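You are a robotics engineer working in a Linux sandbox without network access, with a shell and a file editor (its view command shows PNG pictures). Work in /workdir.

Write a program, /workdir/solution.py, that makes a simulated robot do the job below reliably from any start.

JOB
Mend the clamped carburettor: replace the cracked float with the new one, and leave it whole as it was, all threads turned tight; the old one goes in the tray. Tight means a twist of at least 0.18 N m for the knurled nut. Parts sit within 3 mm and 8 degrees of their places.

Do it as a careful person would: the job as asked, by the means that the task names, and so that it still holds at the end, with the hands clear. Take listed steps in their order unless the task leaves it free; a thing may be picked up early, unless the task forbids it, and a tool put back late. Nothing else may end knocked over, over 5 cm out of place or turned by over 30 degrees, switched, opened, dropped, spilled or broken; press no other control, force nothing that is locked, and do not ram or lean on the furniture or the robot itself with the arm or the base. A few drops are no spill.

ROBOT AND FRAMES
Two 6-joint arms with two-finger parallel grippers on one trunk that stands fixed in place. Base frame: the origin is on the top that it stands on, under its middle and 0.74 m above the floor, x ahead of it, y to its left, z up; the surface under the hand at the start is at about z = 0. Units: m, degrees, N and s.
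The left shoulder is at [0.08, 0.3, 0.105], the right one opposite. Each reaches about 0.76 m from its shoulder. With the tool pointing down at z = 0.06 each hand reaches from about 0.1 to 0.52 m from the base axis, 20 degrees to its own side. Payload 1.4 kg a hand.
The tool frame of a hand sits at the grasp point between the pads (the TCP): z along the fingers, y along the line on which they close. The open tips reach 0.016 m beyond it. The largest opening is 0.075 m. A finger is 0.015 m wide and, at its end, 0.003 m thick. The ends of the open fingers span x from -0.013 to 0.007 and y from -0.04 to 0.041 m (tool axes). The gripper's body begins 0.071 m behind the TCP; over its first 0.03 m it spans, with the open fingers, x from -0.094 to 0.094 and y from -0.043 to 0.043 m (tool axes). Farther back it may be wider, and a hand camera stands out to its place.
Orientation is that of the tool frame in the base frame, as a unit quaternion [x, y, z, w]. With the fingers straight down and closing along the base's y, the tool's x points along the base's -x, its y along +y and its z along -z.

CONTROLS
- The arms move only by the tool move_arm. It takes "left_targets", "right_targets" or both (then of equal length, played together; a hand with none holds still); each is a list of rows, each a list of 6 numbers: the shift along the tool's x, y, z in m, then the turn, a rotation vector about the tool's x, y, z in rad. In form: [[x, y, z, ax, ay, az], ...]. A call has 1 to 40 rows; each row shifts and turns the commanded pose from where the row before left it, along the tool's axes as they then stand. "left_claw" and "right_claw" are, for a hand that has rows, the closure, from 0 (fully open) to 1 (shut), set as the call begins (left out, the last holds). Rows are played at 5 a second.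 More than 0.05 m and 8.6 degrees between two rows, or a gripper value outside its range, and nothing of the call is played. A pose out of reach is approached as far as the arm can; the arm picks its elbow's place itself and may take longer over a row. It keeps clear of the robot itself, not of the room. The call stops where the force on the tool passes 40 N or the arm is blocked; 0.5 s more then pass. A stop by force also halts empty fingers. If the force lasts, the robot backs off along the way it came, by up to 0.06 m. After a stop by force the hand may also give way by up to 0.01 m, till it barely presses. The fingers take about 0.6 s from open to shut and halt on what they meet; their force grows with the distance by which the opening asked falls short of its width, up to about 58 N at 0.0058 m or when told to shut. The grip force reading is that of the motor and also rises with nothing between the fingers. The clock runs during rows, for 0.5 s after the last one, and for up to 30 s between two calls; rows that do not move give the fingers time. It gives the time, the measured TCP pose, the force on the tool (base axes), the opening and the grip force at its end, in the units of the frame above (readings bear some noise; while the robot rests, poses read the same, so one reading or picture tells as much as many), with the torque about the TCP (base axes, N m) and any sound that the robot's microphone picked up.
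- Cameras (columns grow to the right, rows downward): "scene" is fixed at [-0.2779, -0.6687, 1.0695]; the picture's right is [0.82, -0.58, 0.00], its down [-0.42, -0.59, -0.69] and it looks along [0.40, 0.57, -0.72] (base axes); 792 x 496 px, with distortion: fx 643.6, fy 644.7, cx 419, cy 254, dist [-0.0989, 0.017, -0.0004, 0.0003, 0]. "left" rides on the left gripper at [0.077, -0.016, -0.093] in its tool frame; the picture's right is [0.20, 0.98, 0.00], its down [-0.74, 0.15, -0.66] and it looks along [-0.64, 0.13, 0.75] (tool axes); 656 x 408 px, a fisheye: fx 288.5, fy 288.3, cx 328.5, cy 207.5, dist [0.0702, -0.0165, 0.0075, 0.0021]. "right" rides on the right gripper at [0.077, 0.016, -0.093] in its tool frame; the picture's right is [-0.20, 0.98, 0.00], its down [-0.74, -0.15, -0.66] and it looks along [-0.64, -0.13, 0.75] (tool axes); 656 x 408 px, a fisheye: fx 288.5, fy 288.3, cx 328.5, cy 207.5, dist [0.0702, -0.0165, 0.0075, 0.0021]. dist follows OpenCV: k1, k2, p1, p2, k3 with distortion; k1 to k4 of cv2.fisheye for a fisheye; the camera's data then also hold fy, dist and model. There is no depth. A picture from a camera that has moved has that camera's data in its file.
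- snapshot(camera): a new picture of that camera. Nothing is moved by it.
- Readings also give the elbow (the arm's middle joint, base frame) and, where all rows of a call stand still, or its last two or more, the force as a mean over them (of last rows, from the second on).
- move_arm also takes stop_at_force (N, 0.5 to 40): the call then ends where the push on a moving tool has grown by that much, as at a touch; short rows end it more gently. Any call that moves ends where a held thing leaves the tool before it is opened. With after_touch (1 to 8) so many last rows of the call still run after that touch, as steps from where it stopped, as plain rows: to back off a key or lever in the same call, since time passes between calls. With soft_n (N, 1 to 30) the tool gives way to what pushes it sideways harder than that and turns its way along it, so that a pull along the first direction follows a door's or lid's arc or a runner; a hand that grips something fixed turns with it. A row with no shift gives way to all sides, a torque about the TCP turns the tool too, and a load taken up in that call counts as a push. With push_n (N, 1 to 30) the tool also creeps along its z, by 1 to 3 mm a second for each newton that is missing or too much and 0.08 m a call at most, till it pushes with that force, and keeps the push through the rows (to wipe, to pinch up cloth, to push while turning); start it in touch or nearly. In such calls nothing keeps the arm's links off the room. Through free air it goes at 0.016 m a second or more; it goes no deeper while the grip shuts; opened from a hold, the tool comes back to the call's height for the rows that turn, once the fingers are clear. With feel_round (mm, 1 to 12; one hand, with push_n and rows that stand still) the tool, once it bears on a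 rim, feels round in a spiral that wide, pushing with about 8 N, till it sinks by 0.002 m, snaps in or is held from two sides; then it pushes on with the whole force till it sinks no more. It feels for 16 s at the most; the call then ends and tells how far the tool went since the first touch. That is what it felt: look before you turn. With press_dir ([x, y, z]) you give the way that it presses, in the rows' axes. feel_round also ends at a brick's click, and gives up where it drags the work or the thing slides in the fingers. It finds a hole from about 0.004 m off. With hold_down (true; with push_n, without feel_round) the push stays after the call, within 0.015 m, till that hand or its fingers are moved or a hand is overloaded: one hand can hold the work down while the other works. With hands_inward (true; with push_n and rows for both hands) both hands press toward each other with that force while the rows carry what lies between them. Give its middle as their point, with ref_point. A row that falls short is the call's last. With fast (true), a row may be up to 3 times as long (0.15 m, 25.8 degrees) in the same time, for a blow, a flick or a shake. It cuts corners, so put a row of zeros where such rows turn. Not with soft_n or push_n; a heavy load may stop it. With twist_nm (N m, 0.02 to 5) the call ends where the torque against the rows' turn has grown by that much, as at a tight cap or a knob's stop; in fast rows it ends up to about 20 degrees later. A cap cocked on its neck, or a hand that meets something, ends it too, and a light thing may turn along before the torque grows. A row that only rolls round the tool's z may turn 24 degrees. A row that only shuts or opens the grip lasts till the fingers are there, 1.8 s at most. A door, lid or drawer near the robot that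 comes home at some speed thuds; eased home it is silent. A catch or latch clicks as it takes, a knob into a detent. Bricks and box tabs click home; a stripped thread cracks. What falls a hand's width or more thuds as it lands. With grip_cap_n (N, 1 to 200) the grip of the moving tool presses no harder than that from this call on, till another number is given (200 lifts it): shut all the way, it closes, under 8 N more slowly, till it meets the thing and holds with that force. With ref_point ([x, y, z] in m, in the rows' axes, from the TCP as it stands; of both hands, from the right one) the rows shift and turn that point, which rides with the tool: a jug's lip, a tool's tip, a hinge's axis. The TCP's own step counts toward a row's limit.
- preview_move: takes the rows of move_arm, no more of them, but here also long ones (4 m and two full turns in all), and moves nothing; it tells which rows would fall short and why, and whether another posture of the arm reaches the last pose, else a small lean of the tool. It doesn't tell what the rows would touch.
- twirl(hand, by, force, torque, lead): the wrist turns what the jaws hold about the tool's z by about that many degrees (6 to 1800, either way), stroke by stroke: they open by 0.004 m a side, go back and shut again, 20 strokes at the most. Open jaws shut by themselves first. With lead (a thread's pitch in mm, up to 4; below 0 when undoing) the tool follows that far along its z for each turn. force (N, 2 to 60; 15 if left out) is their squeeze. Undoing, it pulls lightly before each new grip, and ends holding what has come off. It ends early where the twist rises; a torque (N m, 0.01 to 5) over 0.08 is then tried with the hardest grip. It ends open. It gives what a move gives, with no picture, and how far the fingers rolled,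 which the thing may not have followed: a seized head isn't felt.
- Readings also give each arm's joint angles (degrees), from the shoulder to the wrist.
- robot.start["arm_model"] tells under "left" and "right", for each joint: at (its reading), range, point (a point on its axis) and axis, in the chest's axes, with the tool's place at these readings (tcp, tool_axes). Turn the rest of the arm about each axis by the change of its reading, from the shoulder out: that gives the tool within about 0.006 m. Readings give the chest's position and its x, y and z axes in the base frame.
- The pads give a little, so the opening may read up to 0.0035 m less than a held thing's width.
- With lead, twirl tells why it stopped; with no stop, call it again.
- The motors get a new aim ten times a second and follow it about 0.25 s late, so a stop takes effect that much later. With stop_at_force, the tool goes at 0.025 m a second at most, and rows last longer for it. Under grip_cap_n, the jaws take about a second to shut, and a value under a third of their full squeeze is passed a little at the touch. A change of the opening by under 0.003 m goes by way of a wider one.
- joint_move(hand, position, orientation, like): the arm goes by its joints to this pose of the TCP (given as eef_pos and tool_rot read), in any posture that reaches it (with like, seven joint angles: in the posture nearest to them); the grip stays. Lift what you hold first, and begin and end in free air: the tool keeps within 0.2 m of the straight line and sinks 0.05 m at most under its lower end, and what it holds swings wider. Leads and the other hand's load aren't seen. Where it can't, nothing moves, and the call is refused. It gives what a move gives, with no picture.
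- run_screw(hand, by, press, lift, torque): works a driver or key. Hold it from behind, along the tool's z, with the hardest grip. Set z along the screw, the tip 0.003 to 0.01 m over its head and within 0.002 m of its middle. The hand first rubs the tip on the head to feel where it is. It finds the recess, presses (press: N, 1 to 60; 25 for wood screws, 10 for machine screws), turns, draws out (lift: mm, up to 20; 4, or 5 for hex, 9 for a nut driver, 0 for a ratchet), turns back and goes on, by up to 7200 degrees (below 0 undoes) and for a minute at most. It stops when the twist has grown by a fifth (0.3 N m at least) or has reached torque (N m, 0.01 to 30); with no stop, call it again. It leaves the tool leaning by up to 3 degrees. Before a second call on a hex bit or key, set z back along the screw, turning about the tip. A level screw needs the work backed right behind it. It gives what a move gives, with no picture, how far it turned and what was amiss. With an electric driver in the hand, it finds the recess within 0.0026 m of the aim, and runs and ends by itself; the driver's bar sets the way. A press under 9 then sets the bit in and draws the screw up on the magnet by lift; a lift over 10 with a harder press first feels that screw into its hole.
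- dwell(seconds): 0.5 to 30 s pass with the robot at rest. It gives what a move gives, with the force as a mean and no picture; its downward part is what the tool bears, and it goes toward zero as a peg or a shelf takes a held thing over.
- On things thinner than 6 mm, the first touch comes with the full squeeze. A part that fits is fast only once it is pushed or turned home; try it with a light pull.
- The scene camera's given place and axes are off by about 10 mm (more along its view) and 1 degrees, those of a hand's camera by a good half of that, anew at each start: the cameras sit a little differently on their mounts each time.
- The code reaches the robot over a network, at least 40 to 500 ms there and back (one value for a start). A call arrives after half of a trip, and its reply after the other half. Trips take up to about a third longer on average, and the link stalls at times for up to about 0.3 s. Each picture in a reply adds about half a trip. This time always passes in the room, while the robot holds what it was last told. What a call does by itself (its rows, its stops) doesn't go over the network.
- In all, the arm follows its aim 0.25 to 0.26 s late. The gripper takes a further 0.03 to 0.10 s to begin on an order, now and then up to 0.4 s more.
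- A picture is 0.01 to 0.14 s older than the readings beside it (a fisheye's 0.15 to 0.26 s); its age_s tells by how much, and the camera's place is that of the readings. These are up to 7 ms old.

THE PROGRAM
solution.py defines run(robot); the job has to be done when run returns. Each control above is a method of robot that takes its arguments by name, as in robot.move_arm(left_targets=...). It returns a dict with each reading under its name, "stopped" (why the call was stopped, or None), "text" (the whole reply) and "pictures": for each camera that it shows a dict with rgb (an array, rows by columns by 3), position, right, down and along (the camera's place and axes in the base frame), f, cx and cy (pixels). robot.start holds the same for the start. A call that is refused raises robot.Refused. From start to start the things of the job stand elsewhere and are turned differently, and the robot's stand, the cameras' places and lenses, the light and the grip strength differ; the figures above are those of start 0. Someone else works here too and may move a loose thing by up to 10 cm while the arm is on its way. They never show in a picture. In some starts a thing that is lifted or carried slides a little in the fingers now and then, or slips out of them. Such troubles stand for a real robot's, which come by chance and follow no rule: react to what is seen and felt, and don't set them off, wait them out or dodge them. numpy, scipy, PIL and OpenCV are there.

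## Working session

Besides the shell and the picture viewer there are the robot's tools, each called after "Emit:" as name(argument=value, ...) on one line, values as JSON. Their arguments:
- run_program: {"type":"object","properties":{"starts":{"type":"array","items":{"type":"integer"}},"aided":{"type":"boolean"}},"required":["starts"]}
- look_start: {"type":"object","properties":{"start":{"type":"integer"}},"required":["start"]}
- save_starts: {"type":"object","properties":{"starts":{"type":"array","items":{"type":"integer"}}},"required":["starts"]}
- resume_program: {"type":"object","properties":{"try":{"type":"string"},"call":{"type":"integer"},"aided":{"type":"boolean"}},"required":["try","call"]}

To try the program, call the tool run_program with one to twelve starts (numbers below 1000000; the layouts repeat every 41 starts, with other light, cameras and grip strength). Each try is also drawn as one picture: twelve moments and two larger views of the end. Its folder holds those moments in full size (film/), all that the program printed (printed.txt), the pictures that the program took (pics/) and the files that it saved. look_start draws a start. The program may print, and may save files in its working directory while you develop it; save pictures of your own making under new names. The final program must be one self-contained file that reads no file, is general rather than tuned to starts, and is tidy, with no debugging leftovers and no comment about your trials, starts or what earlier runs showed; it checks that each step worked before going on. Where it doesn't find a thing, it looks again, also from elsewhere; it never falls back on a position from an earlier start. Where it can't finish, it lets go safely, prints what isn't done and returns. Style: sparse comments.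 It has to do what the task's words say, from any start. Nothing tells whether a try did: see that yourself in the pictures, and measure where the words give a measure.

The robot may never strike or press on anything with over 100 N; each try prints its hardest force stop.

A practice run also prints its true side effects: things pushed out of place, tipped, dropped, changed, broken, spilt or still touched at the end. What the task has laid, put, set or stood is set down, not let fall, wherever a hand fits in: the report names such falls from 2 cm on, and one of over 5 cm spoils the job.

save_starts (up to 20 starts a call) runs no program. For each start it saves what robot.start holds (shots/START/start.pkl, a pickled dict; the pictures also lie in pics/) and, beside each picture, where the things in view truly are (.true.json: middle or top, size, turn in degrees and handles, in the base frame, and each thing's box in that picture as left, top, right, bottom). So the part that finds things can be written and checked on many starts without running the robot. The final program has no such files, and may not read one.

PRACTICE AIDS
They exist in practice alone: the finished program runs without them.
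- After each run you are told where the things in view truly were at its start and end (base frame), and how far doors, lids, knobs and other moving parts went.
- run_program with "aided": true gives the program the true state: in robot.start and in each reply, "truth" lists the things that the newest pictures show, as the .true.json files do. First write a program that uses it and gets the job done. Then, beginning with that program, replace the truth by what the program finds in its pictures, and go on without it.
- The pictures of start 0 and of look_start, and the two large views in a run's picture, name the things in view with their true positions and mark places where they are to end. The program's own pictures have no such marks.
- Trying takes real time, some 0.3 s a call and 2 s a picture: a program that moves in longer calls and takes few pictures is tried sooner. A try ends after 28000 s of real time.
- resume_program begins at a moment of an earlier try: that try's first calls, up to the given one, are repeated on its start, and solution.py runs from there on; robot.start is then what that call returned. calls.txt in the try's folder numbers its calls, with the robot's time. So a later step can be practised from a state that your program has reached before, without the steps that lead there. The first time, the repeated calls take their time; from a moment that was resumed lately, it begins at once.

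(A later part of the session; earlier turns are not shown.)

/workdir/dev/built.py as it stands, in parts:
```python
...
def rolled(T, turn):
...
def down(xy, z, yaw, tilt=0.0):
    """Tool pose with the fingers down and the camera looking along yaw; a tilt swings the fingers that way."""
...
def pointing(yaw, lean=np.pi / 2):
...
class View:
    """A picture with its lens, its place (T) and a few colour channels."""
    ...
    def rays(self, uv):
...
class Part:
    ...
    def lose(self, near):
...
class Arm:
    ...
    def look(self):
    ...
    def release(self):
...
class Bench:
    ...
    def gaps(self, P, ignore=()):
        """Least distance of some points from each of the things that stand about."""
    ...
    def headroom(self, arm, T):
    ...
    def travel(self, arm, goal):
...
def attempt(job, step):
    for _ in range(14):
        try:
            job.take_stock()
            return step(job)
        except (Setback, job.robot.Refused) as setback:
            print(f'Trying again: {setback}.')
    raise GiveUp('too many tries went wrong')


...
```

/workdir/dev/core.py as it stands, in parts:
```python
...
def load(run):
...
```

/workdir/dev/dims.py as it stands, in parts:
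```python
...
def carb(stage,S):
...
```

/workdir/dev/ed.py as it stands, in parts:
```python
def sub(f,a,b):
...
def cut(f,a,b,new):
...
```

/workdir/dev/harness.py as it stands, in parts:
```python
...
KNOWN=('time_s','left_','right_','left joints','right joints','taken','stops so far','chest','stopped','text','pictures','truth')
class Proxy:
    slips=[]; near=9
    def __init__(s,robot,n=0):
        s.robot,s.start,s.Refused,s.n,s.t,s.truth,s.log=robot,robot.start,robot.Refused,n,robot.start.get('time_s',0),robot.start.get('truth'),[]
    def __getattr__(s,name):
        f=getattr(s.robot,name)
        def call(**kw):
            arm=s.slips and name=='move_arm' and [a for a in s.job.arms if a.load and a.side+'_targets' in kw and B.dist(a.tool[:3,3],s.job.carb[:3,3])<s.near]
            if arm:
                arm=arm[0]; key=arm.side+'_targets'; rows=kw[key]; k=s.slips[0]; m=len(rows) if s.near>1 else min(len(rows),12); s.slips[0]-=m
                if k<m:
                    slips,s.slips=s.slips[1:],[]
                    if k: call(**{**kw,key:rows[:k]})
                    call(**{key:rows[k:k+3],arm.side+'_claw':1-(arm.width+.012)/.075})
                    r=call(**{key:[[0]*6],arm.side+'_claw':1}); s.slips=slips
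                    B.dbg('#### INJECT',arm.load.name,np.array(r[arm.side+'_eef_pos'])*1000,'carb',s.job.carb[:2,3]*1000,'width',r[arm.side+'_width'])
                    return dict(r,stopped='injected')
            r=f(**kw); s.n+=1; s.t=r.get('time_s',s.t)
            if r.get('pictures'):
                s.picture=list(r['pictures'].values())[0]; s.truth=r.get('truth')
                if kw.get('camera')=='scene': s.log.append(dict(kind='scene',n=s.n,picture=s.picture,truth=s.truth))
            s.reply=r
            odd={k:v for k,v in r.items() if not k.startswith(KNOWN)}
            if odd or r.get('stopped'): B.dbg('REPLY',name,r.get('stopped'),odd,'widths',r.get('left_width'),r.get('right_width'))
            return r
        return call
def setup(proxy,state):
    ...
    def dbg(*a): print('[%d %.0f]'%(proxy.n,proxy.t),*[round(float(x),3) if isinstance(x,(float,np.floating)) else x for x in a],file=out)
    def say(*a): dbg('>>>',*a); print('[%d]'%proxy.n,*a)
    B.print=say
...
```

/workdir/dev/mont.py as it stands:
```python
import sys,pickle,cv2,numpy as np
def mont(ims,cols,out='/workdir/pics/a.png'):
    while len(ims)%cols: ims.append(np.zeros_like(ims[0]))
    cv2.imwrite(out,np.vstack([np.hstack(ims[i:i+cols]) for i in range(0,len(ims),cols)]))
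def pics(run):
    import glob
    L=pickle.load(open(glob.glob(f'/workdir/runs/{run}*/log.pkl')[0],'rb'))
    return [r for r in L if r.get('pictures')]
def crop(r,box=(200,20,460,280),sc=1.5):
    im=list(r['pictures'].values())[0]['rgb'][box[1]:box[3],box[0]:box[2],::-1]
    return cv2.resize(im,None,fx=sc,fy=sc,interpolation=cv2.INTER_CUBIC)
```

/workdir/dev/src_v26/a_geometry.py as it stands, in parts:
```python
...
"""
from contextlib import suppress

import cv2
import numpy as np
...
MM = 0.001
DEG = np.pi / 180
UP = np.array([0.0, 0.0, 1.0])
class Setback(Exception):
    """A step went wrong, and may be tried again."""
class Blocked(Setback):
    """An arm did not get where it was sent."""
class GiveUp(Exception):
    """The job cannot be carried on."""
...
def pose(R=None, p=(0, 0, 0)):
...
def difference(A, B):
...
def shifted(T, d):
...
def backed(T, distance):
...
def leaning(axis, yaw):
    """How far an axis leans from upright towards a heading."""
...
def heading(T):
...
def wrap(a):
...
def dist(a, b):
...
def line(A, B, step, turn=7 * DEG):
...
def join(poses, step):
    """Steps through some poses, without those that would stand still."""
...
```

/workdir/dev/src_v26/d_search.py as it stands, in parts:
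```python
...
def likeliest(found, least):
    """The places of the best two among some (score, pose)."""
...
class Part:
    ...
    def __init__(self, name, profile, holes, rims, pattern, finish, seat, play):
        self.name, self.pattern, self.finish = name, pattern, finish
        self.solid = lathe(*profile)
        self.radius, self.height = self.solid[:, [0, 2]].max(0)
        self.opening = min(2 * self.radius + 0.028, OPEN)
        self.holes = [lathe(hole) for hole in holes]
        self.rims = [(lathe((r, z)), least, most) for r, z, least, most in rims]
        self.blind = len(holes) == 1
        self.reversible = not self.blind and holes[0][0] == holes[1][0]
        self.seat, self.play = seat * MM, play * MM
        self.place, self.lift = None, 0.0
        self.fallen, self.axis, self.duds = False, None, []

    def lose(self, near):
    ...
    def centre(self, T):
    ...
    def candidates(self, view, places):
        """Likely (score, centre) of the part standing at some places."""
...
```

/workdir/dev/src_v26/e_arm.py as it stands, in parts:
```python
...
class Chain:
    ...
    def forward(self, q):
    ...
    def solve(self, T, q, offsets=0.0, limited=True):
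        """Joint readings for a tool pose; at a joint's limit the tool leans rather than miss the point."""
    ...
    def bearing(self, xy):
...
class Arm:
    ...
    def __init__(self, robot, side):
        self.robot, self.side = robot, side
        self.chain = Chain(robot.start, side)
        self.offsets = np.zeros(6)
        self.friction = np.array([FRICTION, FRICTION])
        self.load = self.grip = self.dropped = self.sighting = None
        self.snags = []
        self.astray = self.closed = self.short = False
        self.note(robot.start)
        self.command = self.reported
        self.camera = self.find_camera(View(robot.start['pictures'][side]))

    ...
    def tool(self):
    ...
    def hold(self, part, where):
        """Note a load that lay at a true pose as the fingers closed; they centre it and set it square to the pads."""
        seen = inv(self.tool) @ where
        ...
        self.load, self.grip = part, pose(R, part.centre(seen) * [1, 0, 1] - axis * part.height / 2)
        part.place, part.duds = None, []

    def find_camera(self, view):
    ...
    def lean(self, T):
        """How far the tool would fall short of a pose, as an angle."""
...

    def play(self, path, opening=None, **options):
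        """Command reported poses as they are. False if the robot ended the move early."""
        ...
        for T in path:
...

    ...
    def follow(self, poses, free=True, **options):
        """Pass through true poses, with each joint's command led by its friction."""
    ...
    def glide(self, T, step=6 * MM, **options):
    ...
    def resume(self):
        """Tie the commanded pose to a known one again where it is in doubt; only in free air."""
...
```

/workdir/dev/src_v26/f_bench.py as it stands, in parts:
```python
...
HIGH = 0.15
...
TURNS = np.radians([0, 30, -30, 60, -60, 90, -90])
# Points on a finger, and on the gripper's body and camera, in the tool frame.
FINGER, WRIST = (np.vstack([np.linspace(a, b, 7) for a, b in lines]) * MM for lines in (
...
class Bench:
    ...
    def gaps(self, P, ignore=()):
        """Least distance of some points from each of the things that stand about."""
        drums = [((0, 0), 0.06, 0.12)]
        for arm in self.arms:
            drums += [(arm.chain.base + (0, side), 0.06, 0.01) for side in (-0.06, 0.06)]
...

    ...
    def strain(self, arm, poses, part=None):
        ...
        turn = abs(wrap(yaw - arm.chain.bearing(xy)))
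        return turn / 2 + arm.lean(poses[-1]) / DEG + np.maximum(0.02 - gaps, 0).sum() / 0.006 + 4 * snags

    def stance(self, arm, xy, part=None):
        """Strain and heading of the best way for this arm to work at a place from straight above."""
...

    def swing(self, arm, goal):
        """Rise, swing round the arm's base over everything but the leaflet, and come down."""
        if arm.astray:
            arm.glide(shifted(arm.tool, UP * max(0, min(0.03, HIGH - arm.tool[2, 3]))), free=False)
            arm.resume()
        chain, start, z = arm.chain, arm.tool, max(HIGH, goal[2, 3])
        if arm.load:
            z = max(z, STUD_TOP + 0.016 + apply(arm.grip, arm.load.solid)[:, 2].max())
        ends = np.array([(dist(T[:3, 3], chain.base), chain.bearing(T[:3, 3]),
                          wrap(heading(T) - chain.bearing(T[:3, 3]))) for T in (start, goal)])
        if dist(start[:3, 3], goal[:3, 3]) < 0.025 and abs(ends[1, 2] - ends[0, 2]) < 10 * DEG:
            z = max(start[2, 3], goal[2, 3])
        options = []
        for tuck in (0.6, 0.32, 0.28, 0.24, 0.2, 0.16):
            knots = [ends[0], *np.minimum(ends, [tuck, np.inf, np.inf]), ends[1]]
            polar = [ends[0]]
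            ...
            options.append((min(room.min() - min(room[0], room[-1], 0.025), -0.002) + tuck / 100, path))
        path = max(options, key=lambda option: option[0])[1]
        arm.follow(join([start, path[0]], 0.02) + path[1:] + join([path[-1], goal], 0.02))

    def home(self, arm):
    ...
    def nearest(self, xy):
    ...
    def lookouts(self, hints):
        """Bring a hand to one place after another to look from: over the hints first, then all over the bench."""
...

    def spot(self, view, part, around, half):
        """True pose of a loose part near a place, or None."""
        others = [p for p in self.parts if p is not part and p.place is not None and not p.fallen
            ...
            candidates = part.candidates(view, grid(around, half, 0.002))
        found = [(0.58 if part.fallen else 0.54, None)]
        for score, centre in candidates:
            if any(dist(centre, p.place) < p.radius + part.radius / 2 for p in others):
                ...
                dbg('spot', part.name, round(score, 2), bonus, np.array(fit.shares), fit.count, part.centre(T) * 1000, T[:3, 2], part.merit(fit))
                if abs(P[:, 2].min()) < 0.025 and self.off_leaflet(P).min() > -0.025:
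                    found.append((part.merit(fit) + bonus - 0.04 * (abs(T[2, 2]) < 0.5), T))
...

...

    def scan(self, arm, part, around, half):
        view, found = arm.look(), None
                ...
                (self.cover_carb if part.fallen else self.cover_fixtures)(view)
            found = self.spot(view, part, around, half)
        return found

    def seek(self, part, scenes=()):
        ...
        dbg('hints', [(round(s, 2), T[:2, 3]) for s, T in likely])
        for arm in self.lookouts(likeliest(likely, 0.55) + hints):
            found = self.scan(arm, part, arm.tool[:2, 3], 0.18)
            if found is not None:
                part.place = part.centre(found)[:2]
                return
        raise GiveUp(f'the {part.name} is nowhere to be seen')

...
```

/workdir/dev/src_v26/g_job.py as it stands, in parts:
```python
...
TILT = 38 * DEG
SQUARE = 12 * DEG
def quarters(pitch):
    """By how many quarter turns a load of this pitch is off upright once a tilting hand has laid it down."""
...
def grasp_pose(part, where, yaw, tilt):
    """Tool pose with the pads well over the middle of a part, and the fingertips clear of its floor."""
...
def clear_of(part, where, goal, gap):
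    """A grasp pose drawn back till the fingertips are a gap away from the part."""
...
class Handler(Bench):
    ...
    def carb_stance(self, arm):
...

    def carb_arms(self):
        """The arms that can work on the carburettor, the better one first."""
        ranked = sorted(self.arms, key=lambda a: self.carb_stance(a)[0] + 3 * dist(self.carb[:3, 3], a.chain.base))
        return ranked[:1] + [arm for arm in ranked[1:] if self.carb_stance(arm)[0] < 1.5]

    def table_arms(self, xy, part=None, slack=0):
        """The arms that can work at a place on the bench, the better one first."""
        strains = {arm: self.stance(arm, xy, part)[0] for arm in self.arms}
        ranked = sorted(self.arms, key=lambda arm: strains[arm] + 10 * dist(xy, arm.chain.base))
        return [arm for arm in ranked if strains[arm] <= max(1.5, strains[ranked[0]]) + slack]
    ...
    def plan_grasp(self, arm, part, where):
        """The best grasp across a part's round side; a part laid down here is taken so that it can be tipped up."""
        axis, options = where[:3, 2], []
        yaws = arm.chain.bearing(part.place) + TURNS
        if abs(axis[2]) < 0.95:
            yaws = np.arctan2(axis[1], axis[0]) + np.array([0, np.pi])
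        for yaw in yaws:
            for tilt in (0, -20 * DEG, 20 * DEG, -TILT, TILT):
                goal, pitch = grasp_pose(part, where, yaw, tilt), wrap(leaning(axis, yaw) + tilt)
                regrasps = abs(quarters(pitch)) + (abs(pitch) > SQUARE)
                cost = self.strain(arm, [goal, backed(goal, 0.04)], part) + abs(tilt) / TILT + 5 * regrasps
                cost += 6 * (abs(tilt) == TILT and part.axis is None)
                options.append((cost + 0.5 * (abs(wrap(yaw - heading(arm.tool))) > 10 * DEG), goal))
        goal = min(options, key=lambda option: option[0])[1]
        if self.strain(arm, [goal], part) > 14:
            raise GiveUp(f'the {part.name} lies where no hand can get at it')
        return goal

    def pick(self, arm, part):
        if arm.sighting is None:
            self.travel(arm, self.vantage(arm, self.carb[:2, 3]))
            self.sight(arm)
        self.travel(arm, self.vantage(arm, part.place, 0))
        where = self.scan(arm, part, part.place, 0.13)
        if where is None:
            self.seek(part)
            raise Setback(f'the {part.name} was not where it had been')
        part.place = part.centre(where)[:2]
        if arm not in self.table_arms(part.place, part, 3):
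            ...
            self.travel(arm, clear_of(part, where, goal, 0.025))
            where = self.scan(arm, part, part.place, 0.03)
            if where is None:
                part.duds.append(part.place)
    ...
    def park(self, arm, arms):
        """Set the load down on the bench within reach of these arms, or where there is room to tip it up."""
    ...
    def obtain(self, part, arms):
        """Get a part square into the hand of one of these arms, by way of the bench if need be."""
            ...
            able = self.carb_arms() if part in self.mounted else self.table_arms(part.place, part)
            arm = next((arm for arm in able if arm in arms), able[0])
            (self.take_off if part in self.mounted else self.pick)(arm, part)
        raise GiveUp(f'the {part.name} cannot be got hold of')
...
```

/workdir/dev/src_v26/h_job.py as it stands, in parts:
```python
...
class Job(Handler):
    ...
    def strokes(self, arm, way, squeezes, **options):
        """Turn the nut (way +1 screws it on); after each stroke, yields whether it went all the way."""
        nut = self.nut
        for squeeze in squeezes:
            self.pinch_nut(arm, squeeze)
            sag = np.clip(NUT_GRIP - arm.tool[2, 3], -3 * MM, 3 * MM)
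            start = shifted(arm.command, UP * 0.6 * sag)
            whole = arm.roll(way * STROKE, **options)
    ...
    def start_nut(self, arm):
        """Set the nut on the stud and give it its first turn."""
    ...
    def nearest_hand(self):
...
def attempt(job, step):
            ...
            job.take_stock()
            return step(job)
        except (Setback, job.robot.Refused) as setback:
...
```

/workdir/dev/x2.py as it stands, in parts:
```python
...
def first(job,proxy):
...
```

View /tmp/m.png

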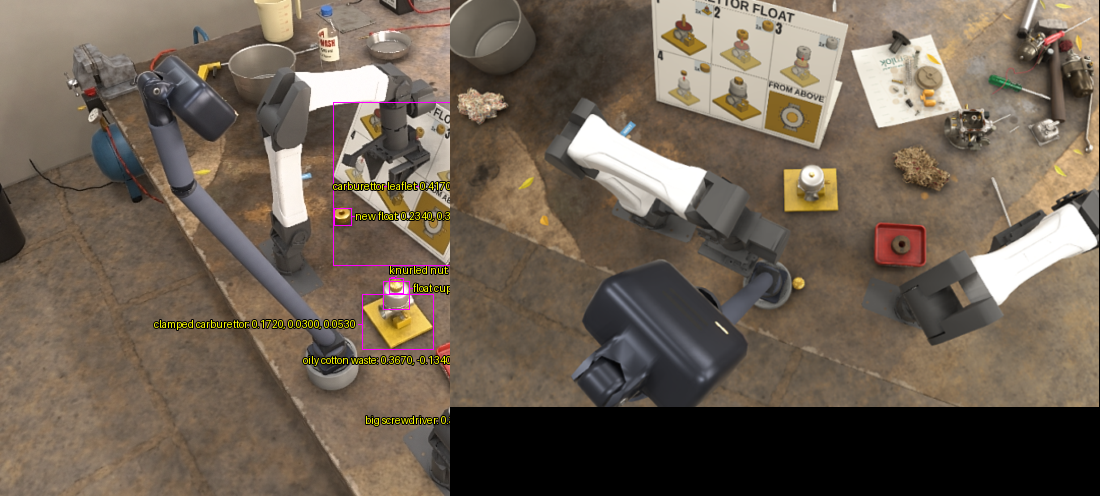

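```bash
cd /workdir/dev; cat > /tmp/a.py <<'E'
import sys,re; sys.path.insert(0,'/workdir/dev')
from core import *
from PIL import Image
p=json.load(open('/workdir/start0/pics/000_scene.json')); p['rgb']=np.array(Image.open('/workdir/start0/pics/000_scene.png').convert('RGB'))
v=View(p)
for uv in ((333,372),(331,356),(322,335),(250,260),(183,188),(160,130)):
    d=v.T[:3,:3]@v.rays([uv])[0]; o=v.T[:3,3]; print(uv,(o-d*o[1]/d[1])*1000)
E
python /tmp/a.py; cat ed.py
```

```text
(333, 372) [-9.51  0.   11.85]
(331, 356) [-7.85  0.   64.46]
(322, 335) [-17.98   0.   138.1 ]
(250, 260) [-107.72    0.    388.9 ]
(183, 188) [-166.05    0.    555.3 ]
(160, 130) [-170.25    0.    644.73]
def sub(f,a,b):
    f='/workdir/src/'+f; s=open(f).read(); assert s.count(a)==1,(f,s.count(a),a); open(f,'w').write(s.replace(a,b))
def cut(f,a,b,new):
    "replace from marker a up to (not including) marker b"
    f='/workdir/src/'+f; s=open(f).read(); assert s.count(a)==1,(f,s.count(a),a); i=s.index(a); j=s.index(b,i+1) if b else len(s); open(f,'w').write(s[:i]+new+s[j:])
```

```bash
cd /workdir/dev; cat > /tmp/e.py <<'E'
import sys; sys.path.insert(0,'/workdir/dev')
from ed import *
sub('e_arm.py','''    def play(self, path, opening=None, **options):''','''    def reaches(self, poses):
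        """Whether the robot itself finds nothing of its own in the way through some true poses."""
        q, path = self.q, [self.command]
        for T in poses[::-1 - len(poses) // 40][::-1]:
            q = self.chain.solve(T, q, self.offsets)
            path.append(self.chain.forward(q))
        rows = [difference(A, B).tolist() for A, B in zip(path, path[1:])]
        return not rows or not any('short' in key for key in self.robot.preview_move(**{self.side + '_targets': rows}))

    def play(self, path, opening=None, **options):''')
sub('f_bench.py','''        drums = [((0, 0), 0.06, 0.12)]
''','''        drums = list(MAST)
''')
sub('f_bench.py','''# Points on a finger, and''','''# The mast between the arms leans backward: middle, radius and top of some drums that hold it.
MAST = [((0, 0), 0.054, 0.065), ((-0.005, 0), 0.04, 0.14), ((-0.035, 0), 0.05, 0.25), ((-0.07, 0), 0.05, 0.36)]
# Points on a finger, and''')
sub('f_bench.py','''        return turn / 2 + arm.lean(poses[-1]) / DEG + np.maximum(0.02 - gaps, 0).sum() / 0.006 + 4 * snags
''','''        crowding = np.maximum(0.02 - gaps, 0).sum() / 0.006 + np.maximum(-gaps, 0).sum() / 0.002
        return turn / 2 + arm.lean(poses[-1]) / DEG + crowding + 4 * snags
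''')
cut('f_bench.py','''    def swing(self, arm, goal):''','''        chain, start, z = arm.chain''','''    def swing(self, arm, goal):
        if arm.astray:
            arm.glide(shifted(arm.tool, UP * max(0, min(0.03, HIGH - arm.tool[2, 3]))), free=False)
            arm.resume()
        for start in (arm.tool, backed(arm.tool, 0.05), shifted(arm.tool, (self.home(arm) - arm.tool)[:3, 3] / 4)):
            for route in self.routes(arm, start, goal):
                route = join([arm.tool, start], 0.01) + route
                if arm.reaches(route):
                    return arm.follow(route)
        arm.snags.append(goal)
        raise Blocked('the robot is in its own way')

    def routes(self, arm, start, goal):
        """Ways to rise, swing round the arm's base over everything but the leaflet, and come down; the best first."""
''')
sub('f_bench.py','''        chain, start, z = arm.chain, arm.tool, max(HIGH, goal[2, 3])''','''        chain, z = arm.chain, max(HIGH, goal[2, 3])''')
sub('f_bench.py','''        for tuck in (0.6, 0.32, 0.28, 0.24, 0.2, 0.16):
''','''        for tuck in [0.6] + [r for r in (0.32, 0.28, 0.24, 0.2, 0.16) if r < ends[:, 0].max()]:
''')
sub('f_bench.py','''        path = max(options, key=lambda option: option[0])[1]
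        arm.follow(join([start, path[0]], 0.02) + path[1:] + join([path[-1], goal], 0.02))
''','''        options.sort(key=lambda option: -option[0])
        return [join([start, path[0]], 0.02) + path[1:] + join([path[-1], goal], 0.02)
                for room, path in options if room > options[0][0] - 0.015]
''')
# expected pose and leniency
sub('f_bench.py','''    def spot(self, view, part, around, half):
        """True pose of a loose part near a place, or None."""''','''    def spot(self, view, part, around, half, expected=None):
        """True pose of a loose part near a place, or None; from a flat angle, an earlier finding counts for more."""''')
sub('f_bench.py','''        found = [(0.58 if part.fallen else 0.54, None)]
''','''        if expected is not None and all(dist(centre, around) > 0.012 for _, centre in candidates):
            candidates.append((0.5, part.centre(expected)))
        trust = 0.15 if view.T[2, 2] > -0.55 else 0.05
        found = [((0.58 if part.fallen else 0.54) - part.leniency, None)]
''')
sub('f_bench.py','''                if abs(P[:, 2].min()) < 0.025 and''','''                if expected is not None and dist(part.centre(T), around) < 0.025:
                    alike = T[:3, 2] @ expected[:3, 2]
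                    bonus += trust * ((abs(alike) if part.blind or part.reversible else alike) > 0.9)
                if abs(P[:, 2].min()) < 0.03 and''')
sub('f_bench.py','''    def scan(self, arm, part, around, half):''','''    def scan(self, arm, part, around, half, expected=None):''')
sub('f_bench.py','''            found = self.spot(view, part, around, half)
''','''            found = self.spot(view, part, around, half, expected)
''')
sub('f_bench.py','''        for arm in self.lookouts(likeliest(likely, 0.55) + hints):
            found = self.scan(arm, part, arm.tool[:2, 3], 0.18)
            if found is not None:
                part.place = part.centre(found)[:2]
                return
        raise''','''        for part.leniency in (0, 0.07):
            for arm in self.lookouts(likeliest(likely, 0.55) + hints):
                found = self.scan(arm, part, arm.tool[:2, 3], 0.18)
                if found is not None:
                    part.place = part.centre(found)[:2]
                    return
            part.duds, part.fallen = part.duds[:-2], True
        raise''')
sub('d_search.py','''        self.fallen, self.axis, self.duds = False, None, []
''','''        self.fallen, self.axis, self.duds, self.leniency = False, None, [], 0.0
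''')
sub('e_arm.py','''        part.place, part.duds = None, []
''','''        part.place, part.duds, part.leniency = None, [], 0.0
''')
# arms
cut('g_job.py','''    def carb_arms(self):''','''    def table_arms''','''    def carb_arms(self):
        """The arms that can work on the carburettor, the nearer one first; only that one can turn all the way round."""
        near = self.nearest(self.carb[:2, 3])
        return [near] + [arm for arm in self.arms if arm is not near and self.carb_stance(arm)[0] < 1.5]

''')
sub('g_job.py','''        strains = {arm: self.stance(arm, xy, part)[0] for arm in self.arms}
''','''        strains = {arm: self.stance(arm, xy, part)[0] + 100 * arm.barred(xy) for arm in self.arms}
''')
sub('e_arm.py','''        self.snags = []
''','''        self.snags, self.bars = [], []
''')
sub('e_arm.py','''    def reaches(self, poses):''','''    def barred(self, xy):
        """How often the hand has found no way to a part at this place."""
        return sum(dist(xy, place) < 0.025 for place in self.bars)

    def reaches(self, poses):''')
cut('g_job.py','''        axis, options = where[:3, 2], []''','''    def pick(self''','''        axis, options = where[:3, 2], []
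        yaws = arm.chain.bearing(part.place) + np.arange(-105, 106, 15) * DEG
        if abs(axis[2]) < 0.95:
            yaws = np.arctan2(axis[1], axis[0]) + np.array([0, np.pi])
        for yaw, tilt, aside in product(yaws, (0, -20 * DEG, 20 * DEG, -TILT, TILT), (0, -8 * MM, 8 * MM)):
            goal = grasp_pose(part, where, yaw, tilt) @ pose(None, [0, aside, 0])
            pitch = wrap(leaning(axis, yaw) + tilt)
            cost = 5 * (abs(quarters(pitch)) + (abs(pitch) > SQUARE)) + abs(tilt) / TILT + abs(aside) / (4 * MM)
            cost += 6 * (abs(tilt) == TILT and part.axis is None) + 0.5 * (abs(wrap(yaw - heading(arm.tool))) > 10 * DEG)
            options.append((cost, goal))
        ranked = []
        for cost, goal in sorted(options, key=lambda option: option[0]):
            if not ranked or cost < min(ranked, key=lambda option: option[0])[0] + 3 or min(r[1] for r in ranked) > 4:
                strain = self.strain(arm, [goal, backed(goal, 0.04)], part)
                ranked.append((cost + strain, strain, goal))
        ranked = [goal for _, strain, goal in sorted(ranked, key=lambda option: option[0]) if strain < 24]
        for goal in ranked[:30]:
            above = clear_of(part, where, goal, 0.025)
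            if arm.reaches(self.routes(arm, arm.tool, above)[0] + line(above, goal, 0.02)):
                return goal
        arm.bars.append(part.place)
        if min(other.barred(part.place) for other in self.arms) > 1:
            raise GiveUp(f'the {part.name} lies where no hand can get at it')
        raise Setback(f'the {arm.side} hand cannot get at the {part.name}')

''')
sub('g_job.py','''            where = self.scan(arm, part, part.place, 0.03)
''','''            where = self.scan(arm, part, part.place, 0.03, where)
''')
sub('g_job.py','''            arm = next((arm for arm in able if arm in arms), able[0])
''','''            arm = next((arm for arm in able if arm in arms), able[0])
''')
sub('a_geometry.py','from contextlib import suppress\n','from contextlib import suppress\nfrom itertools import product\n')
sub('h_job.py','''        nut = self.nut
        if nut not in self.mounted:
            self.start_nut(self.obtain(nut, self.carb_arms()))
        arm = self.nearest_hand()
''','''        nut, arm = self.nut, self.carb_arms()[0]
        if nut not in self.mounted:
            self.start_nut(self.obtain(nut, [arm]))
''')
E
python /tmp/e.py; grep -n "nearest_hand" ../src/*.py
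```

```text
../src/h_job.py:158:        arm = self.nearest_hand()
../src/h_job.py:163:    def nearest_hand(self):
../src/h_job.py:188:        arm = self.nearest_hand()
```

```bash
cd /workdir/dev; cat > /tmp/e.py <<'E'
import sys; sys.path.insert(0,'/workdir/dev')
from ed import *
cut('g_job.py','''            options.append((cost, goal))
        ranked = []''','''            above = clear_of(part, where, goal, 0.025)
            if arm.reaches''','''            strain = self.strain(arm, [goal, backed(goal, 0.04)], part)
            if strain < 24:
                options.append((cost + strain, goal))
        for _, goal in sorted(options, key=lambda option: option[0])[:30]:
''')
E
python /tmp/e.py; cat >> harness.py <<'E'
NAME={'nut':'knurled nut','cup':'float cup'}
def drops(count,seed=0,names=('nut','cup','nut','cup','new float')):
    "drop parts from a tilted hand at random places, and get them back"
    def test(job,proxy):
        rng=np.random.default_rng(seed+int(proxy.start['pictures']['scene']['rgb'].sum())); P={p.name:p for p in job.parts}; left=list(names)
        def tr(part):
            t=[t for t in proxy.truth or [] if t['name']==NAME.get(part.name,part.name)]
            return t and (np.round(np.array(t[0]['centre'])*1000).astype(int).tolist(),t[0]['tilt'])
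        for k in range(count):
            if not left: return
            part=P[left[rng.integers(len(left))]]; n0=t0=None
            try:
                arm=B.attempt(job,lambda job:job.obtain(part,job.arms))
                while True:
                    b=-np.sign(arm.chain.base[1])*rng.uniform(-55,80)*B.DEG; xy=arm.chain.base+rng.uniform(.16,.32)*B.pointing(b)[:2]
                    yaw=b+rng.uniform(-1.3,1.3); T=B.down(xy,.15,yaw,rng.choice([-1,1])*rng.uniform(20,50)*B.DEG)
                    if xy[0]<.27 and job.headroom(arm,T)>.03 and arm.lean(T)<.02 and job.gaps(np.array([[*xy,0.]]),[*job.arms,'carburettor']).min()>.03 and B.dist(xy,job.carb[:2,3])>.05: break
                try:
                    job.travel(arm,T); arm.load=None; part.lose(xy)
                    arm.play([B.rolled(arm.command,.3)],opening=.075)
                except B.Setback as e: B.dbg('real trouble',e)
                n0,t0=proxy.n,proxy.t; B.dbg('#### DROP',part.name,xy*1000)
                i0=len(proxy.log)
                arm=B.attempt(job,lambda job:job.obtain(part,job.carb_arms()[:1]))
                job.travel(arm,B.shifted(arm.tool,B.UP*(.15-arm.tool[2,3]))); arm.look(); t=tr(part)
                res='OK' if t and (t[1]<15 or part.reversible and t[1]>165) else 'WRONG %s'%(t,)
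                B.attempt(job,lambda job:job.park(job.obtain(part,job.arms),[arm]))
            except (B.GiveUp,B.Setback) as e:
                res='FAIL %s'%e; left=[n for n in left if n!=part.name]; part.place=None
                for a in job.arms:
                    if a.load: a.release()
            first=[t for e in proxy.log[i0:] for t in e['truth'] or [] if t['name']==NAME.get(part.name,part.name)] if n0 else []
            B.dbg('#### RESULT',part.name,first and (np.round(np.array(first[0]['centre'])*1000).astype(int).tolist(),first[0]['tilt']),'calls',n0,proxy.n,'secs',t0 and round(proxy.t-t0),res)
    return test
E
sed -i "s/    def say(\*a): dbg('>>>',\*a); print('\[%d\]'%proxy.n,\*a)/    def say(*a):\n        dbg('>>>',*a)\n        if not QUIET or 'again' not in str(a[0]): print('[%d]'%proxy.n,*a)/; s/^class Proxy:/QUIET=False\nclass Proxy:/" harness.py
cd ..; sed -i 's/            return step(job)/            return step(job)/' src/h_job.py; dev/build.sh ', stop=3, extra=harness.drops(7)' 'harness.QUIET=True'; cat solution.py; sed -n '/def plan_grasp/,/def pick/p' src/g_job.py
```

```text
import sys
sys.path.insert(0, "/workdir/dev")
import harness
harness.QUIET=True
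def run(robot):
    harness.run(robot, stop=3, extra=harness.drops(7))
    def plan_grasp(self, arm, part, where):
        """The best grasp across a part's round side; a part laid down here is taken so that it can be tipped up."""
        axis, options = where[:3, 2], []
        yaws = arm.chain.bearing(part.place) + np.arange(-105, 106, 15) * DEG
        if abs(axis[2]) < 0.95:
            yaws = np.arctan2(axis[1], axis[0]) + np.array([0, np.pi])
        for yaw, tilt, aside in product(yaws, (0, -20 * DEG, 20 * DEG, -TILT, TILT), (0, -8 * MM, 8 * MM)):
            goal = grasp_pose(part, where, yaw, tilt) @ pose(None, [0, aside, 0])
            pitch = wrap(leaning(axis, yaw) + tilt)
            cost = 5 * (abs(quarters(pitch)) + (abs(pitch) > SQUARE)) + abs(tilt) / TILT + abs(aside) / (4 * MM)
            cost += 6 * (abs(tilt) == TILT and part.axis is None) + 0.5 * (abs(wrap(yaw - heading(arm.tool))) > 10 * DEG)
            strain = self.strain(arm, [goal, backed(goal, 0.04)], part)
            if strain < 24:
                options.append((cost + strain, goal))
        for _, goal in sorted(options, key=lambda option: option[0])[:30]:
            above = clear_of(part, where, goal, 0.025)
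            if arm.reaches(self.routes(arm, arm.tool, above)[0] + line(above, goal, 0.02)):
                return goal
        arm.bars.append(part.place)
        if min(other.barred(part.place) for other in self.arms) > 1:
            raise GiveUp(f'the {part.name} lies where no hand can get at it')
        raise Setback(f'the {arm.side} hand cannot get at the {part.name}')

    def pick(self, arm, part):
```

Emit:
run_program(starts=[75,76,77,78], aided=true)

```text
start 75: the simulator could not run this start; take another

start 76: the program ran to its end; ended at 3483 s after 1013 calls; force stops 0; side effects: cf cup on the floor; cf nut was dropped, not set down; picture: runs/030_start76/film.png
truly, at the start (base frame, m): clamped carburettor middle [0.091, 0.145, 0.053], turned -98.0 degrees; new float middle [0.196, 0.103, 0.011], turned 135.0 degrees; float cup middle [0.091, 0.145, 0.083], turned -98.0 degrees; knurled nut middle [0.091, 0.145, 0.107], turned -98.0 degrees; choke knob middle [0.448, -0.318, 0.054], slid to 0.0 (shut 0.0, open 0.013); pilot jet middle [0.495, -0.315, 0.083], turned -70.0 degrees; carburettor leaflet middle [0.411, 0.254, 0.133], turned -91.0 degrees; idle screw middle [0.483, -0.352, 0.079], turned to 180.0 degrees (shut 0.0, open 540.0); throttle lever middle [0.47, -0.343, 0.047], turned to -0.0 degrees (shut 0.0, open 75.0); oily cotton waste middle [0.367, -0.234, 0.016]; stripped carburettor middle [0.493, -0.308, 0.046], turned -70.0 degrees; bowl screw middle [0.51, -0.189, 0.003], turned 72.0 degrees; bowl screw middle [0.56, -0.237, 0.003], turned 9.0 degrees; twin float middle [0.554, -0.201, 0.009], turned -67.0 degrees; plunger nut middle [0.528, -0.164, 0.006], turned -125.0 degrees; pebble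 middle [0.212, 0.447, 0.002], turned -40.0 degrees
truly, at the end (base frame, m): clamped carburettor middle [0.091, 0.144, 0.053], turned -98.0 degrees; new float middle [0.175, 0.013, 0.011], turned -53.0 degrees; knurled nut middle [0.238, 0.112, 0.008], turned 122.0 degrees; cracked float middle [0.092, 0.143, 0.077], turned -98.0 degrees; scrap top [0.247, -0.124, 0.004], turned -175.0 degrees; big screwdriver middle [0.307, -0.461, 0.013], turned 33.0 degrees; carburettor leaflet middle [0.417, 0.252, 0.133], turned -91.0 degrees; tray middle [0.247, -0.124, 0.012], turned -175.0 degrees; oily cotton waste middle [0.367, -0.234, 0.016]; choke knob middle [0.448, -0.318, 0.054], slid to 0.0 (shut 0.0, open 0.013); throttle lever middle [0.47, -0.343, 0.047], turned to -0.0 degrees (shut 0.0, open 75.0); idle screw middle [0.483, -0.352, 0.079], turned to 180.0 degrees (shut 0.0, open 540.0); pilot jet middle [0.495, -0.315, 0.083], turned -70.0 degrees; stripped carburettor middle [0.493, -0.308, 0.046], turned -70.0 degrees; fallen leaf middle [0.484, -0.552, 0.001], turned -120.0 degrees; bowl screw middle [0.554, -0.121, 0.003], turned -19.0 degrees
truly, parts that move: choke knob slides from 0 (shut) to 13 (open) mm: 0 at the start, 0 to 0 on the way, 0 at the end; idle screw turns from 0 (shut) to 540 (open) degrees: 180 at the start, 180 to 180 on the way, 180 at the end; throttle lever turns from 0 (shut) to 75 (open) degrees: -0 at the start, -0 to -0 on the way, -0 at the end
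[1013] FINISHED
real 4109.561125040054 robot 3482.4

start 77: the program ran to its end; ended at 2586 s after 908 calls; force stops 1, the hardest at 47 N; side effects: cf new on the floor; picture: runs/030_start77/film.png
truly, at the start (base frame, m): clamped carburettor middle [0.21, 0.124, 0.053], turned -137.0 degrees; new float middle [0.228, -0.003, 0.011], turned -134.0 degrees; float cup middle [0.21, 0.124, 0.083], turned -137.0 degrees; knurled nut middle [0.21, 0.124, 0.107], turned -137.0 degrees; scrap top [0.213, -0.138, 0.004], turned -55.0 degrees; idle screw middle [0.483, -0.252, 0.079], turned to 180.0 degrees (shut 0.0, open 540.0); choke knob middle [0.448, -0.218, 0.054], slid to 0.0 (shut 0.0, open 0.013); throttle lever middle [0.47, -0.243, 0.047], turned to -0.0 degrees (shut 0.0, open 75.0); carburettor leaflet middle [0.414, 0.37, 0.133], turned -88.0 degrees; stripped carburettor middle [0.493, -0.208, 0.046], turned -70.0 degrees; oily cotton waste middle [0.367, -0.134, 0.016]; jet needle middle [0.57, -0.289, 0.001], turned -44.0 degrees; big screwdriver middle [0.307, -0.361, 0.013], turned 33.0 degrees; fallen leaf middle [0.484, -0.452, 0.001], turned -120.0 degrees; float bowl middle [0.572, -0.396, 0.02], turned -48.0 degrees; bowl screw middle [0.51, -0.089, 0.003], turned 72.0 degrees
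truly, at the end (base frame, m): clamped carburettor middle [0.21, 0.124, 0.053], turned -137.0 degrees; float cup middle [-0.092, -0.018, 0.026], turned -34.0 degrees; cracked float middle [0.21, 0.124, 0.077], turned -137.0 degrees; scrap top [0.214, -0.139, 0.004], turned -55.0 degrees; pebble middle [0.212, 0.547, 0.002], turned -40.0 degrees; sweet wrapper middle [0.233, 0.559, 0.0], its own corners [[0.211, 0.556, 0.0], [0.249, 0.545, 0.0], [0.255, 0.562, 0.0], [0.216, 0.574, 0.0]], 100% lying open; tray middle [0.214, -0.139, 0.012], turned -55.0 degrees; carburettor leaflet middle [0.414, 0.37, 0.133], turned -88.0 degrees; oily cotton waste middle [0.367, -0.134, 0.016]; big screwdriver middle [0.305, -0.359, 0.013], turned 35.0 degrees; fallen leaf middle [0.02, 0.73, 0.002], turned 153.0 degrees; choke knob middle [0.448, -0.218, 0.054], slid to 0.0 (shut 0.0, open 0.013)
truly, parts that move: idle screw turns from 0 (shut) to 540 (open) degrees: 180 at the start, 180 to 180 on the way, 180 at the end; choke knob slides from 0 (shut) to 13 (open) mm: 0 at the start, 0 to 0 on the way, 0 at the end; throttle lever turns from 0 (shut) to 75 (open) degrees: -0 at the start, -0 to -0 on the way, -0 at the end
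[906] FINISHED
real 2926.8769116401672 robot 2585.7

start 78: the program ran to its end; ended at 3194 s after 1141 calls; force stops 0; side effects: none; picture: runs/030_start78/film.png
truly, at the start (base frame, m): clamped carburettor middle [0.139, 0.115, 0.053], turned -108.0 degrees; new float middle [0.235, -0.011, 0.011], turned -28.0 degrees; float cup middle [0.139, 0.115, 0.083], turned -108.0 degrees; knurled nut middle [0.139, 0.115, 0.107], turned -108.0 degrees; scrap top [0.18, -0.136, 0.004], turned -89.0 degrees; idle screw middle [0.483, -0.252, 0.079], turned to 180.0 degrees (shut 0.0, open 540.0); choke knob middle [0.448, -0.218, 0.054], slid to 0.0 (shut 0.0, open 0.013); throttle lever middle [0.47, -0.243, 0.047], turned to -0.0 degrees (shut 0.0, open 75.0); pebble middle [0.212, 0.547, 0.002], turned -40.0 degrees; stripped carburettor middle [0.493, -0.208, 0.046], turned -70.0 degrees; sweet wrapper middle [0.233, 0.559, 0.0], its own corners [[0.211, 0.556, 0.0], [0.249, 0.545, 0.0], [0.255, 0.562, 0.0], [0.216, 0.574, 0.0]], 100% lying open; carburettor leaflet middle [0.373, 0.312, 0.133], turned -88.0 degrees; oily cotton waste middle [0.367, -0.134, 0.016]; float pin middle [0.553, -0.324, 0.001], turned -37.0 degrees; big screwdriver middle [0.307, -0.361, 0.013], turned 33.0 degrees; jet needle middle [0.57, -0.289, 0.001], turned -44.0 degrees
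truly, at the end (base frame, m): 
truly, parts that move: idle screw turns from 0 (shut) to 540 (open) degrees: 180 at the start, 180 to 180 on the way, 180 at the end; choke knob slides from 0 (shut) to 13 (open) mm: 0 at the start, 0 to 0 on the way, 0 at the end; throttle lever turns from 0 (shut) to 75 (open) degrees: -0 at the start, -0 to -0 on the way, -0 at the end
[1141] FINISHED
real 3763.4309062957764 robot 3193.8
```

```bash
cd /workdir; for d in runs/030_*; do echo $d; grep -E '####|>>>' $d/dbg.txt | sed 's/Trying again: //; s/#### //' | cut -c1-150 | awk '{k=$0; sub(/^[^]]*\]/,"",k); if(k==last){n++; next} if(n) print "   x" n+1; n=0; last=k; print}'; done
```

```text
runs/030_start76
[91 217] DROP cup [222.66 353.62]
[169 555] >>> the cup was not where it had been.
   x6
[689 2830] RESULT cup ([-336, 1842, -714], 90) calls 91 689 secs 2613 FAIL the cup is nowhere to be seen
[705 2874] DROP nut [245.19 396.59]
[785 3053] RESULT nut ([306, 434, 8], 180) calls 705 785 secs 179 OK
[799 3079] DROP new float [230.34 354.97]
[808 3094] >>> the new float was not where it had been.
[857 3192] RESULT new float ([289, 196, 11], 0) calls 799 857 secs 113 OK
[871 3217] DROP nut [118.66  99.4 ]
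[891 3256] RESULT nut ([100, 25, 8], 0) calls 871 891 secs 39 OK
[905 3278] DROP new float [149.43  86.84]
[925 3314] RESULT new float ([176, -43, 11], 180) calls 905 925 secs 35 OK
[939 3340] DROP new float [256.25 395.62]
[979 3420] RESULT new float ([310, 360, 21], 138) calls 939 979 secs 80 OK
[993 3445] DROP nut [225.94 196.49]
[1013 3482] RESULT nut ([221, 135, 8], 0) calls 993 1013 secs 38 OK
[1013 3482] >>> FINISHED
runs/030_start77
[90 201] DROP cup [155.62   8.39]
[171 557] >>> the cup was not where it had been.
[307 1152] RESULT cup ([-92, -18, 26], 89) calls 90 307 secs 951 FAIL the cup is nowhere to be seen
[310 1170] >>> the carburettor has been moved.
[325 1195] DROP nut [ 237.57 -402.08]
[396 1323] >>> the nut has been moved.
[437 1436] >>> the nut was not where it had been.
[440 1445] >>> the carburettor has been moved.
[497 1598] >>> the nut was not where it had been.
   x3
[607 1901] >>> the fingers missed the nut.
[608 1903] >>> it found no way there; nothing moved.
   x2
[623 1932] >>> the fingers missed the nut.
[635 1955] >>> the arm was held up.
[650 1983] >>> the fingers missed the nut.
[676 2022] >>> the nut has been moved.
[691 2049] >>> the fingers missed the nut.
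[691 2049] RESULT nut ([170, -397, 8], 180) calls 325 691 secs 854 FAIL too many tries went wrong
[711 2085] DROP new float [157.64 148.66]
[761 2170] RESULT new float ([137, 211, 11], 180) calls 711 761 secs 85 OK
[776 2200] DROP new float [120.69 141.79]
[906 2586] RESULT new float ([-828, -2156, -719], 90) calls 776 906 secs 386 FAIL the new float is nowhere to be seen
[906 2586] >>> FINISHED
runs/030_start78
[95 225] DROP cup [170.87  55.48]
[140 316] RESULT cup ([186, 30, 22], 12) calls 95 140 secs 91 OK
[155 348] DROP nut [200.89 470.41]
[175 383] RESULT nut ([192, 494, 8], 0) calls 155 175 secs 35 OK
[190 415] DROP cup [201.61 182.35]
[217 480] >>> the cup has been moved.
[256 627] >>> the cup was not where it had been.
[263 651] >>> the cup has been moved.
[343 965] >>> the cup was not where it had been.
[350 993] >>> the cup has been moved.
   x2
[437 1350] >>> the cup was not where it had been.
[444 1376] >>> the cup has been moved.
   x2
[531 1714] >>> the cup was not where it had been.
[538 1737] >>> the cup has been moved.
   x2
[625 2057] >>> the cup was not where it had been.
[632 2080] >>> the cup has been moved.
[632 2080] RESULT cup ([256, 193, 26], 90) calls 190 632 secs 1665 FAIL too many tries went wrong
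[646 2112] DROP nut [191.35 190.46]
[664 2147] >>> the nut slipped from the fingers.
   x2
[742 2301] >>> the nut has been moved.
[757 2331] >>> the nut was not where it had been.
   x3
[785 2389] >>> the nut has been moved.
[806 2435] >>> the nut was not where it had been.
   x7
[936 2812] RESULT nut ([225, 148, 8], 0) calls 646 936 secs 700 FAIL too many tries went wrong
[952 2848] DROP new float [ 189.71 -398.67]
[1051 3035] RESULT new float ([171, -493, 21], 90) calls 952 1051 secs 188 OK
[1065 3056] DROP new float [223.54 194.6 ]
[1085 3093] RESULT new float ([232, 193, 11], 180) calls 1065 1085 secs 37 OK
[1099 3116] DROP new float [191.47 116.73]
[1141 3194] RESULT new float ([244, 140, 11], 180) calls 1099 1141 secs 78 OK
[1141 3194] >>> FINISHED
```

```bash
cd /workdir; f() { awk -v a=$2 -v b=$3 '{c=substr($1,2)+0} c>=a && c<=b' runs/$1/dbg.txt | grep -E '>>>|plan|REPLY|park|truth|shut|spotted|lower|hole' | sed 's/new\[[^]]*\]//; s/crack.*//; s/Trying again: //' | awk '/truth/{k=$0; sub(/^[^]]*\]/,"",k); if(k==last) next; last=k} {print}' | cut -c1-130; }; f 030_start78 190 270 | head -30; echo; f 030_start78 664 810 | sed 's/float\[[^]]*\]T*[0-9]*//'| head -60
```

```text
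[190 415] REPLY move_arm None {'heard': 'thud'} widths 0.075 0.066
[191 415] REPLY preview_move None {'every row is in reach': ''} widths None None
[193 419]   truth  float[256, 193, -8]T90 knurl[173, 430, 0] 
[193 419] spotted cup 0.639 [253.38 188.44  23.52]
[194 419] REPLY preview_move None {'every row is in reach': ''} widths None None
[194 419] plan cup 1.887 20.0 [1.   0.03 0.01]
[195 419] REPLY preview_move None {'every row is in reach': ''} widths None None
[197 431] spotted cup 0.712 [256.29 190.83  26.95]
[198 431] REPLY preview_move None {'every row is in reach': ''} widths None None
[201 442] shut cup 0.051
[201 442] park cup [0.2 0.3] 90.0 pitch 108.256
[202 442] REPLY preview_move None {'every row is in reach': ''} widths None None
[204 447]   truth  float[203, 299, 106]T109 knurl[173, 430, 0] 
[205 447] REPLY preview_move None {'every row is in reach': ''} widths None None
[207 457] lower -0.009 height 2.107 [-1.6 -0.6 14.6]
[211 461] REPLY preview_move None {'every row is in reach': ''} widths None None
[213 466]   truth  float[254, 294, -5]T90 knurl[173, 430, 0] 
[213 466] spotted cup 0.683 [250.41 297.88  23.69]
[214 466] REPLY preview_move None {'every row is in reach': ''} widths None None
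[214 466] plan cup -89.033 0.0 [-0.02  1.    0.01]
[215 466] REPLY preview_move None {'every row is in reach': ''} widths None None
[217 480] spotted cup 0.58 False
[217 480] >>> the cup has been moved.
[218 480] REPLY preview_move None {'every row is in reach': ''} widths None None
[220 490] spotted cup 0.58 False
[221 490] REPLY preview_move None {'every row is in reach': ''} widths None None
[224 501] REPLY preview_move None {'every row is in reach': ''} widths None None
[226 505] spotted cup 0.58 False
[227 505] REPLY preview_move None {'every row is in reach': ''} widths None None
[229 517] REPLY preview_move None {'every row is in reach': ''} widths None None

[664 2147] REPLY move_arm stopped in row 13 (left hand): the held thing left the tool; the commanded pose is now the measured one 
[664 2147] >>> the nut slipped from the fingers.
[668 2152] REPLY preview_move None {'every row is in reach': ''} widths None None
[670 2156]   truth   knurl[151, 430, 0] 
[670 2156] spotted nut 0.826 [138.52 436.45  13.23]
[670 2156] hole 1.086 0.948
[671 2156] REPLY preview_move None {'every row is in reach': ''} widths None None
[671 2156] plan nut 0.082 0.0 [ 0. -0.  1.]
[672 2156] REPLY preview_move None {'every row is in reach': ''} widths None None
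[674 2164] spotted nut 0.793 [137.83 436.72  12.74]
[674 2164] hole 0.954 0.852
[675 2164] REPLY preview_move None {'every row is in reach': ''} widths None None
[678 2171] shut nut 0.025
[678 2171] park nut [0.16 0.44] -5.538 pitch 0.136
[679 2171] REPLY preview_move None {'every row is in reach': ''} widths None None
[680 2174] REPLY move_arm stopped in row 9 (left hand): the held thing left the tool; the commanded pose is now the measured one {
[680 2174] >>> the nut slipped from the fingers.
[684 2178] REPLY preview_move None {'every row is in reach': ''} widths None None
[686 2182]   truth   knurl[157, 503, 0]T180 
[686 2182] spotted nut 0.876 [142.71 508.59  13.18]
[686 2182] hole 0.342 0.835
[687 2182] REPLY preview_move None {'every row is in reach': ''} widths None None
[687 2182] plan nut 68.371 0.0 [ 0.    0.01 -1.  ]
[688 2182] REPLY preview_move None {'every row is in reach': ''} widths None None
[690 2188] spotted nut 0.798 [141.8  509.31  11.94]
[690 2188] hole 0.423 0.855
[691 2188] REPLY preview_move None {'every row is in reach': ''} widths None None
[694 2196] shut nut 0.025
[694 2196] park nut [ 0.18 -0.02] 20.556 pitch 179.919
[695 2196] REPLY preview_move None {'every row is in reach': ''} widths None None
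[698 2207]   truth   knurl[186, -16, 130]T180 
[698 2207] park nut [0.2 0.3] -90.0 pitch 178.696
[699 2207] REPLY preview_move None {'every row is in reach': ''} widths None None
[701 2212]   truth   knurl[205, 299, 123]T179 
[702 2212] REPLY preview_move None {'every row is in reach': ''} widths None None
[704 2221] lower -0.009 height 7.378 [-1.3 -2.4 20.6]
[708 2226] REPLY preview_move None {'every row is in reach': ''} widths None None
[710 2231]   truth   knurl[206, 299, 0]T180 
[710 2231] spotted nut 0.92 [198.47 301.43  15.55]
[710 2231] hole 0.334 0.955
[711 2231] REPLY preview_move None {'every row is in reach': ''} widths None None
[711 2231] plan nut 105.591 -38.0 [ 0.01  0.   -1.  ]
[712 2231] REPLY preview_move None {'every row is in reach': ''} widths None None
[714 2241] spotted nut 1.012 [196.48 307.4   15.12]
[714 2241] hole 0.173 0.99
[715 2241] REPLY preview_move None {'every row is in reach': ''} widths None None
[718 2249] shut nut 0.024
[718 2249] park nut [0.2 0.3] 90.0 pitch 142.342
[719 2249] REPLY preview_move None {'every row is in reach': ''} widths None None
[721 2255]   truth   knurl[209, 298, 109]T142 
[722 2255] REPLY preview_move None {'every row is in reach': ''} widths None None
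[724 2265] lower -0.009 height 5.163 [-1.9 -4.8 13.4]
[728 2270] REPLY preview_move None {'every row is in reach': ''} widths None None
[730 2276]   truth   knurl[205, 303, -5]T90 
[730 2276] spotted nut 0.709 [202.8  306.06   9.52]
[731 2276] REPLY preview_move None {'every row is in reach': ''} widths None None
[731 2276] plan nut 86.804 0.0 [0.06 1.   0.  ]
[732 2276] REPLY preview_move None {'every row is in reach': ''} widths None None
[734 2285] spotted nut 0.642 [199.45 308.85  17.5 ]
[734 2285] hole 0.815 0.534
```

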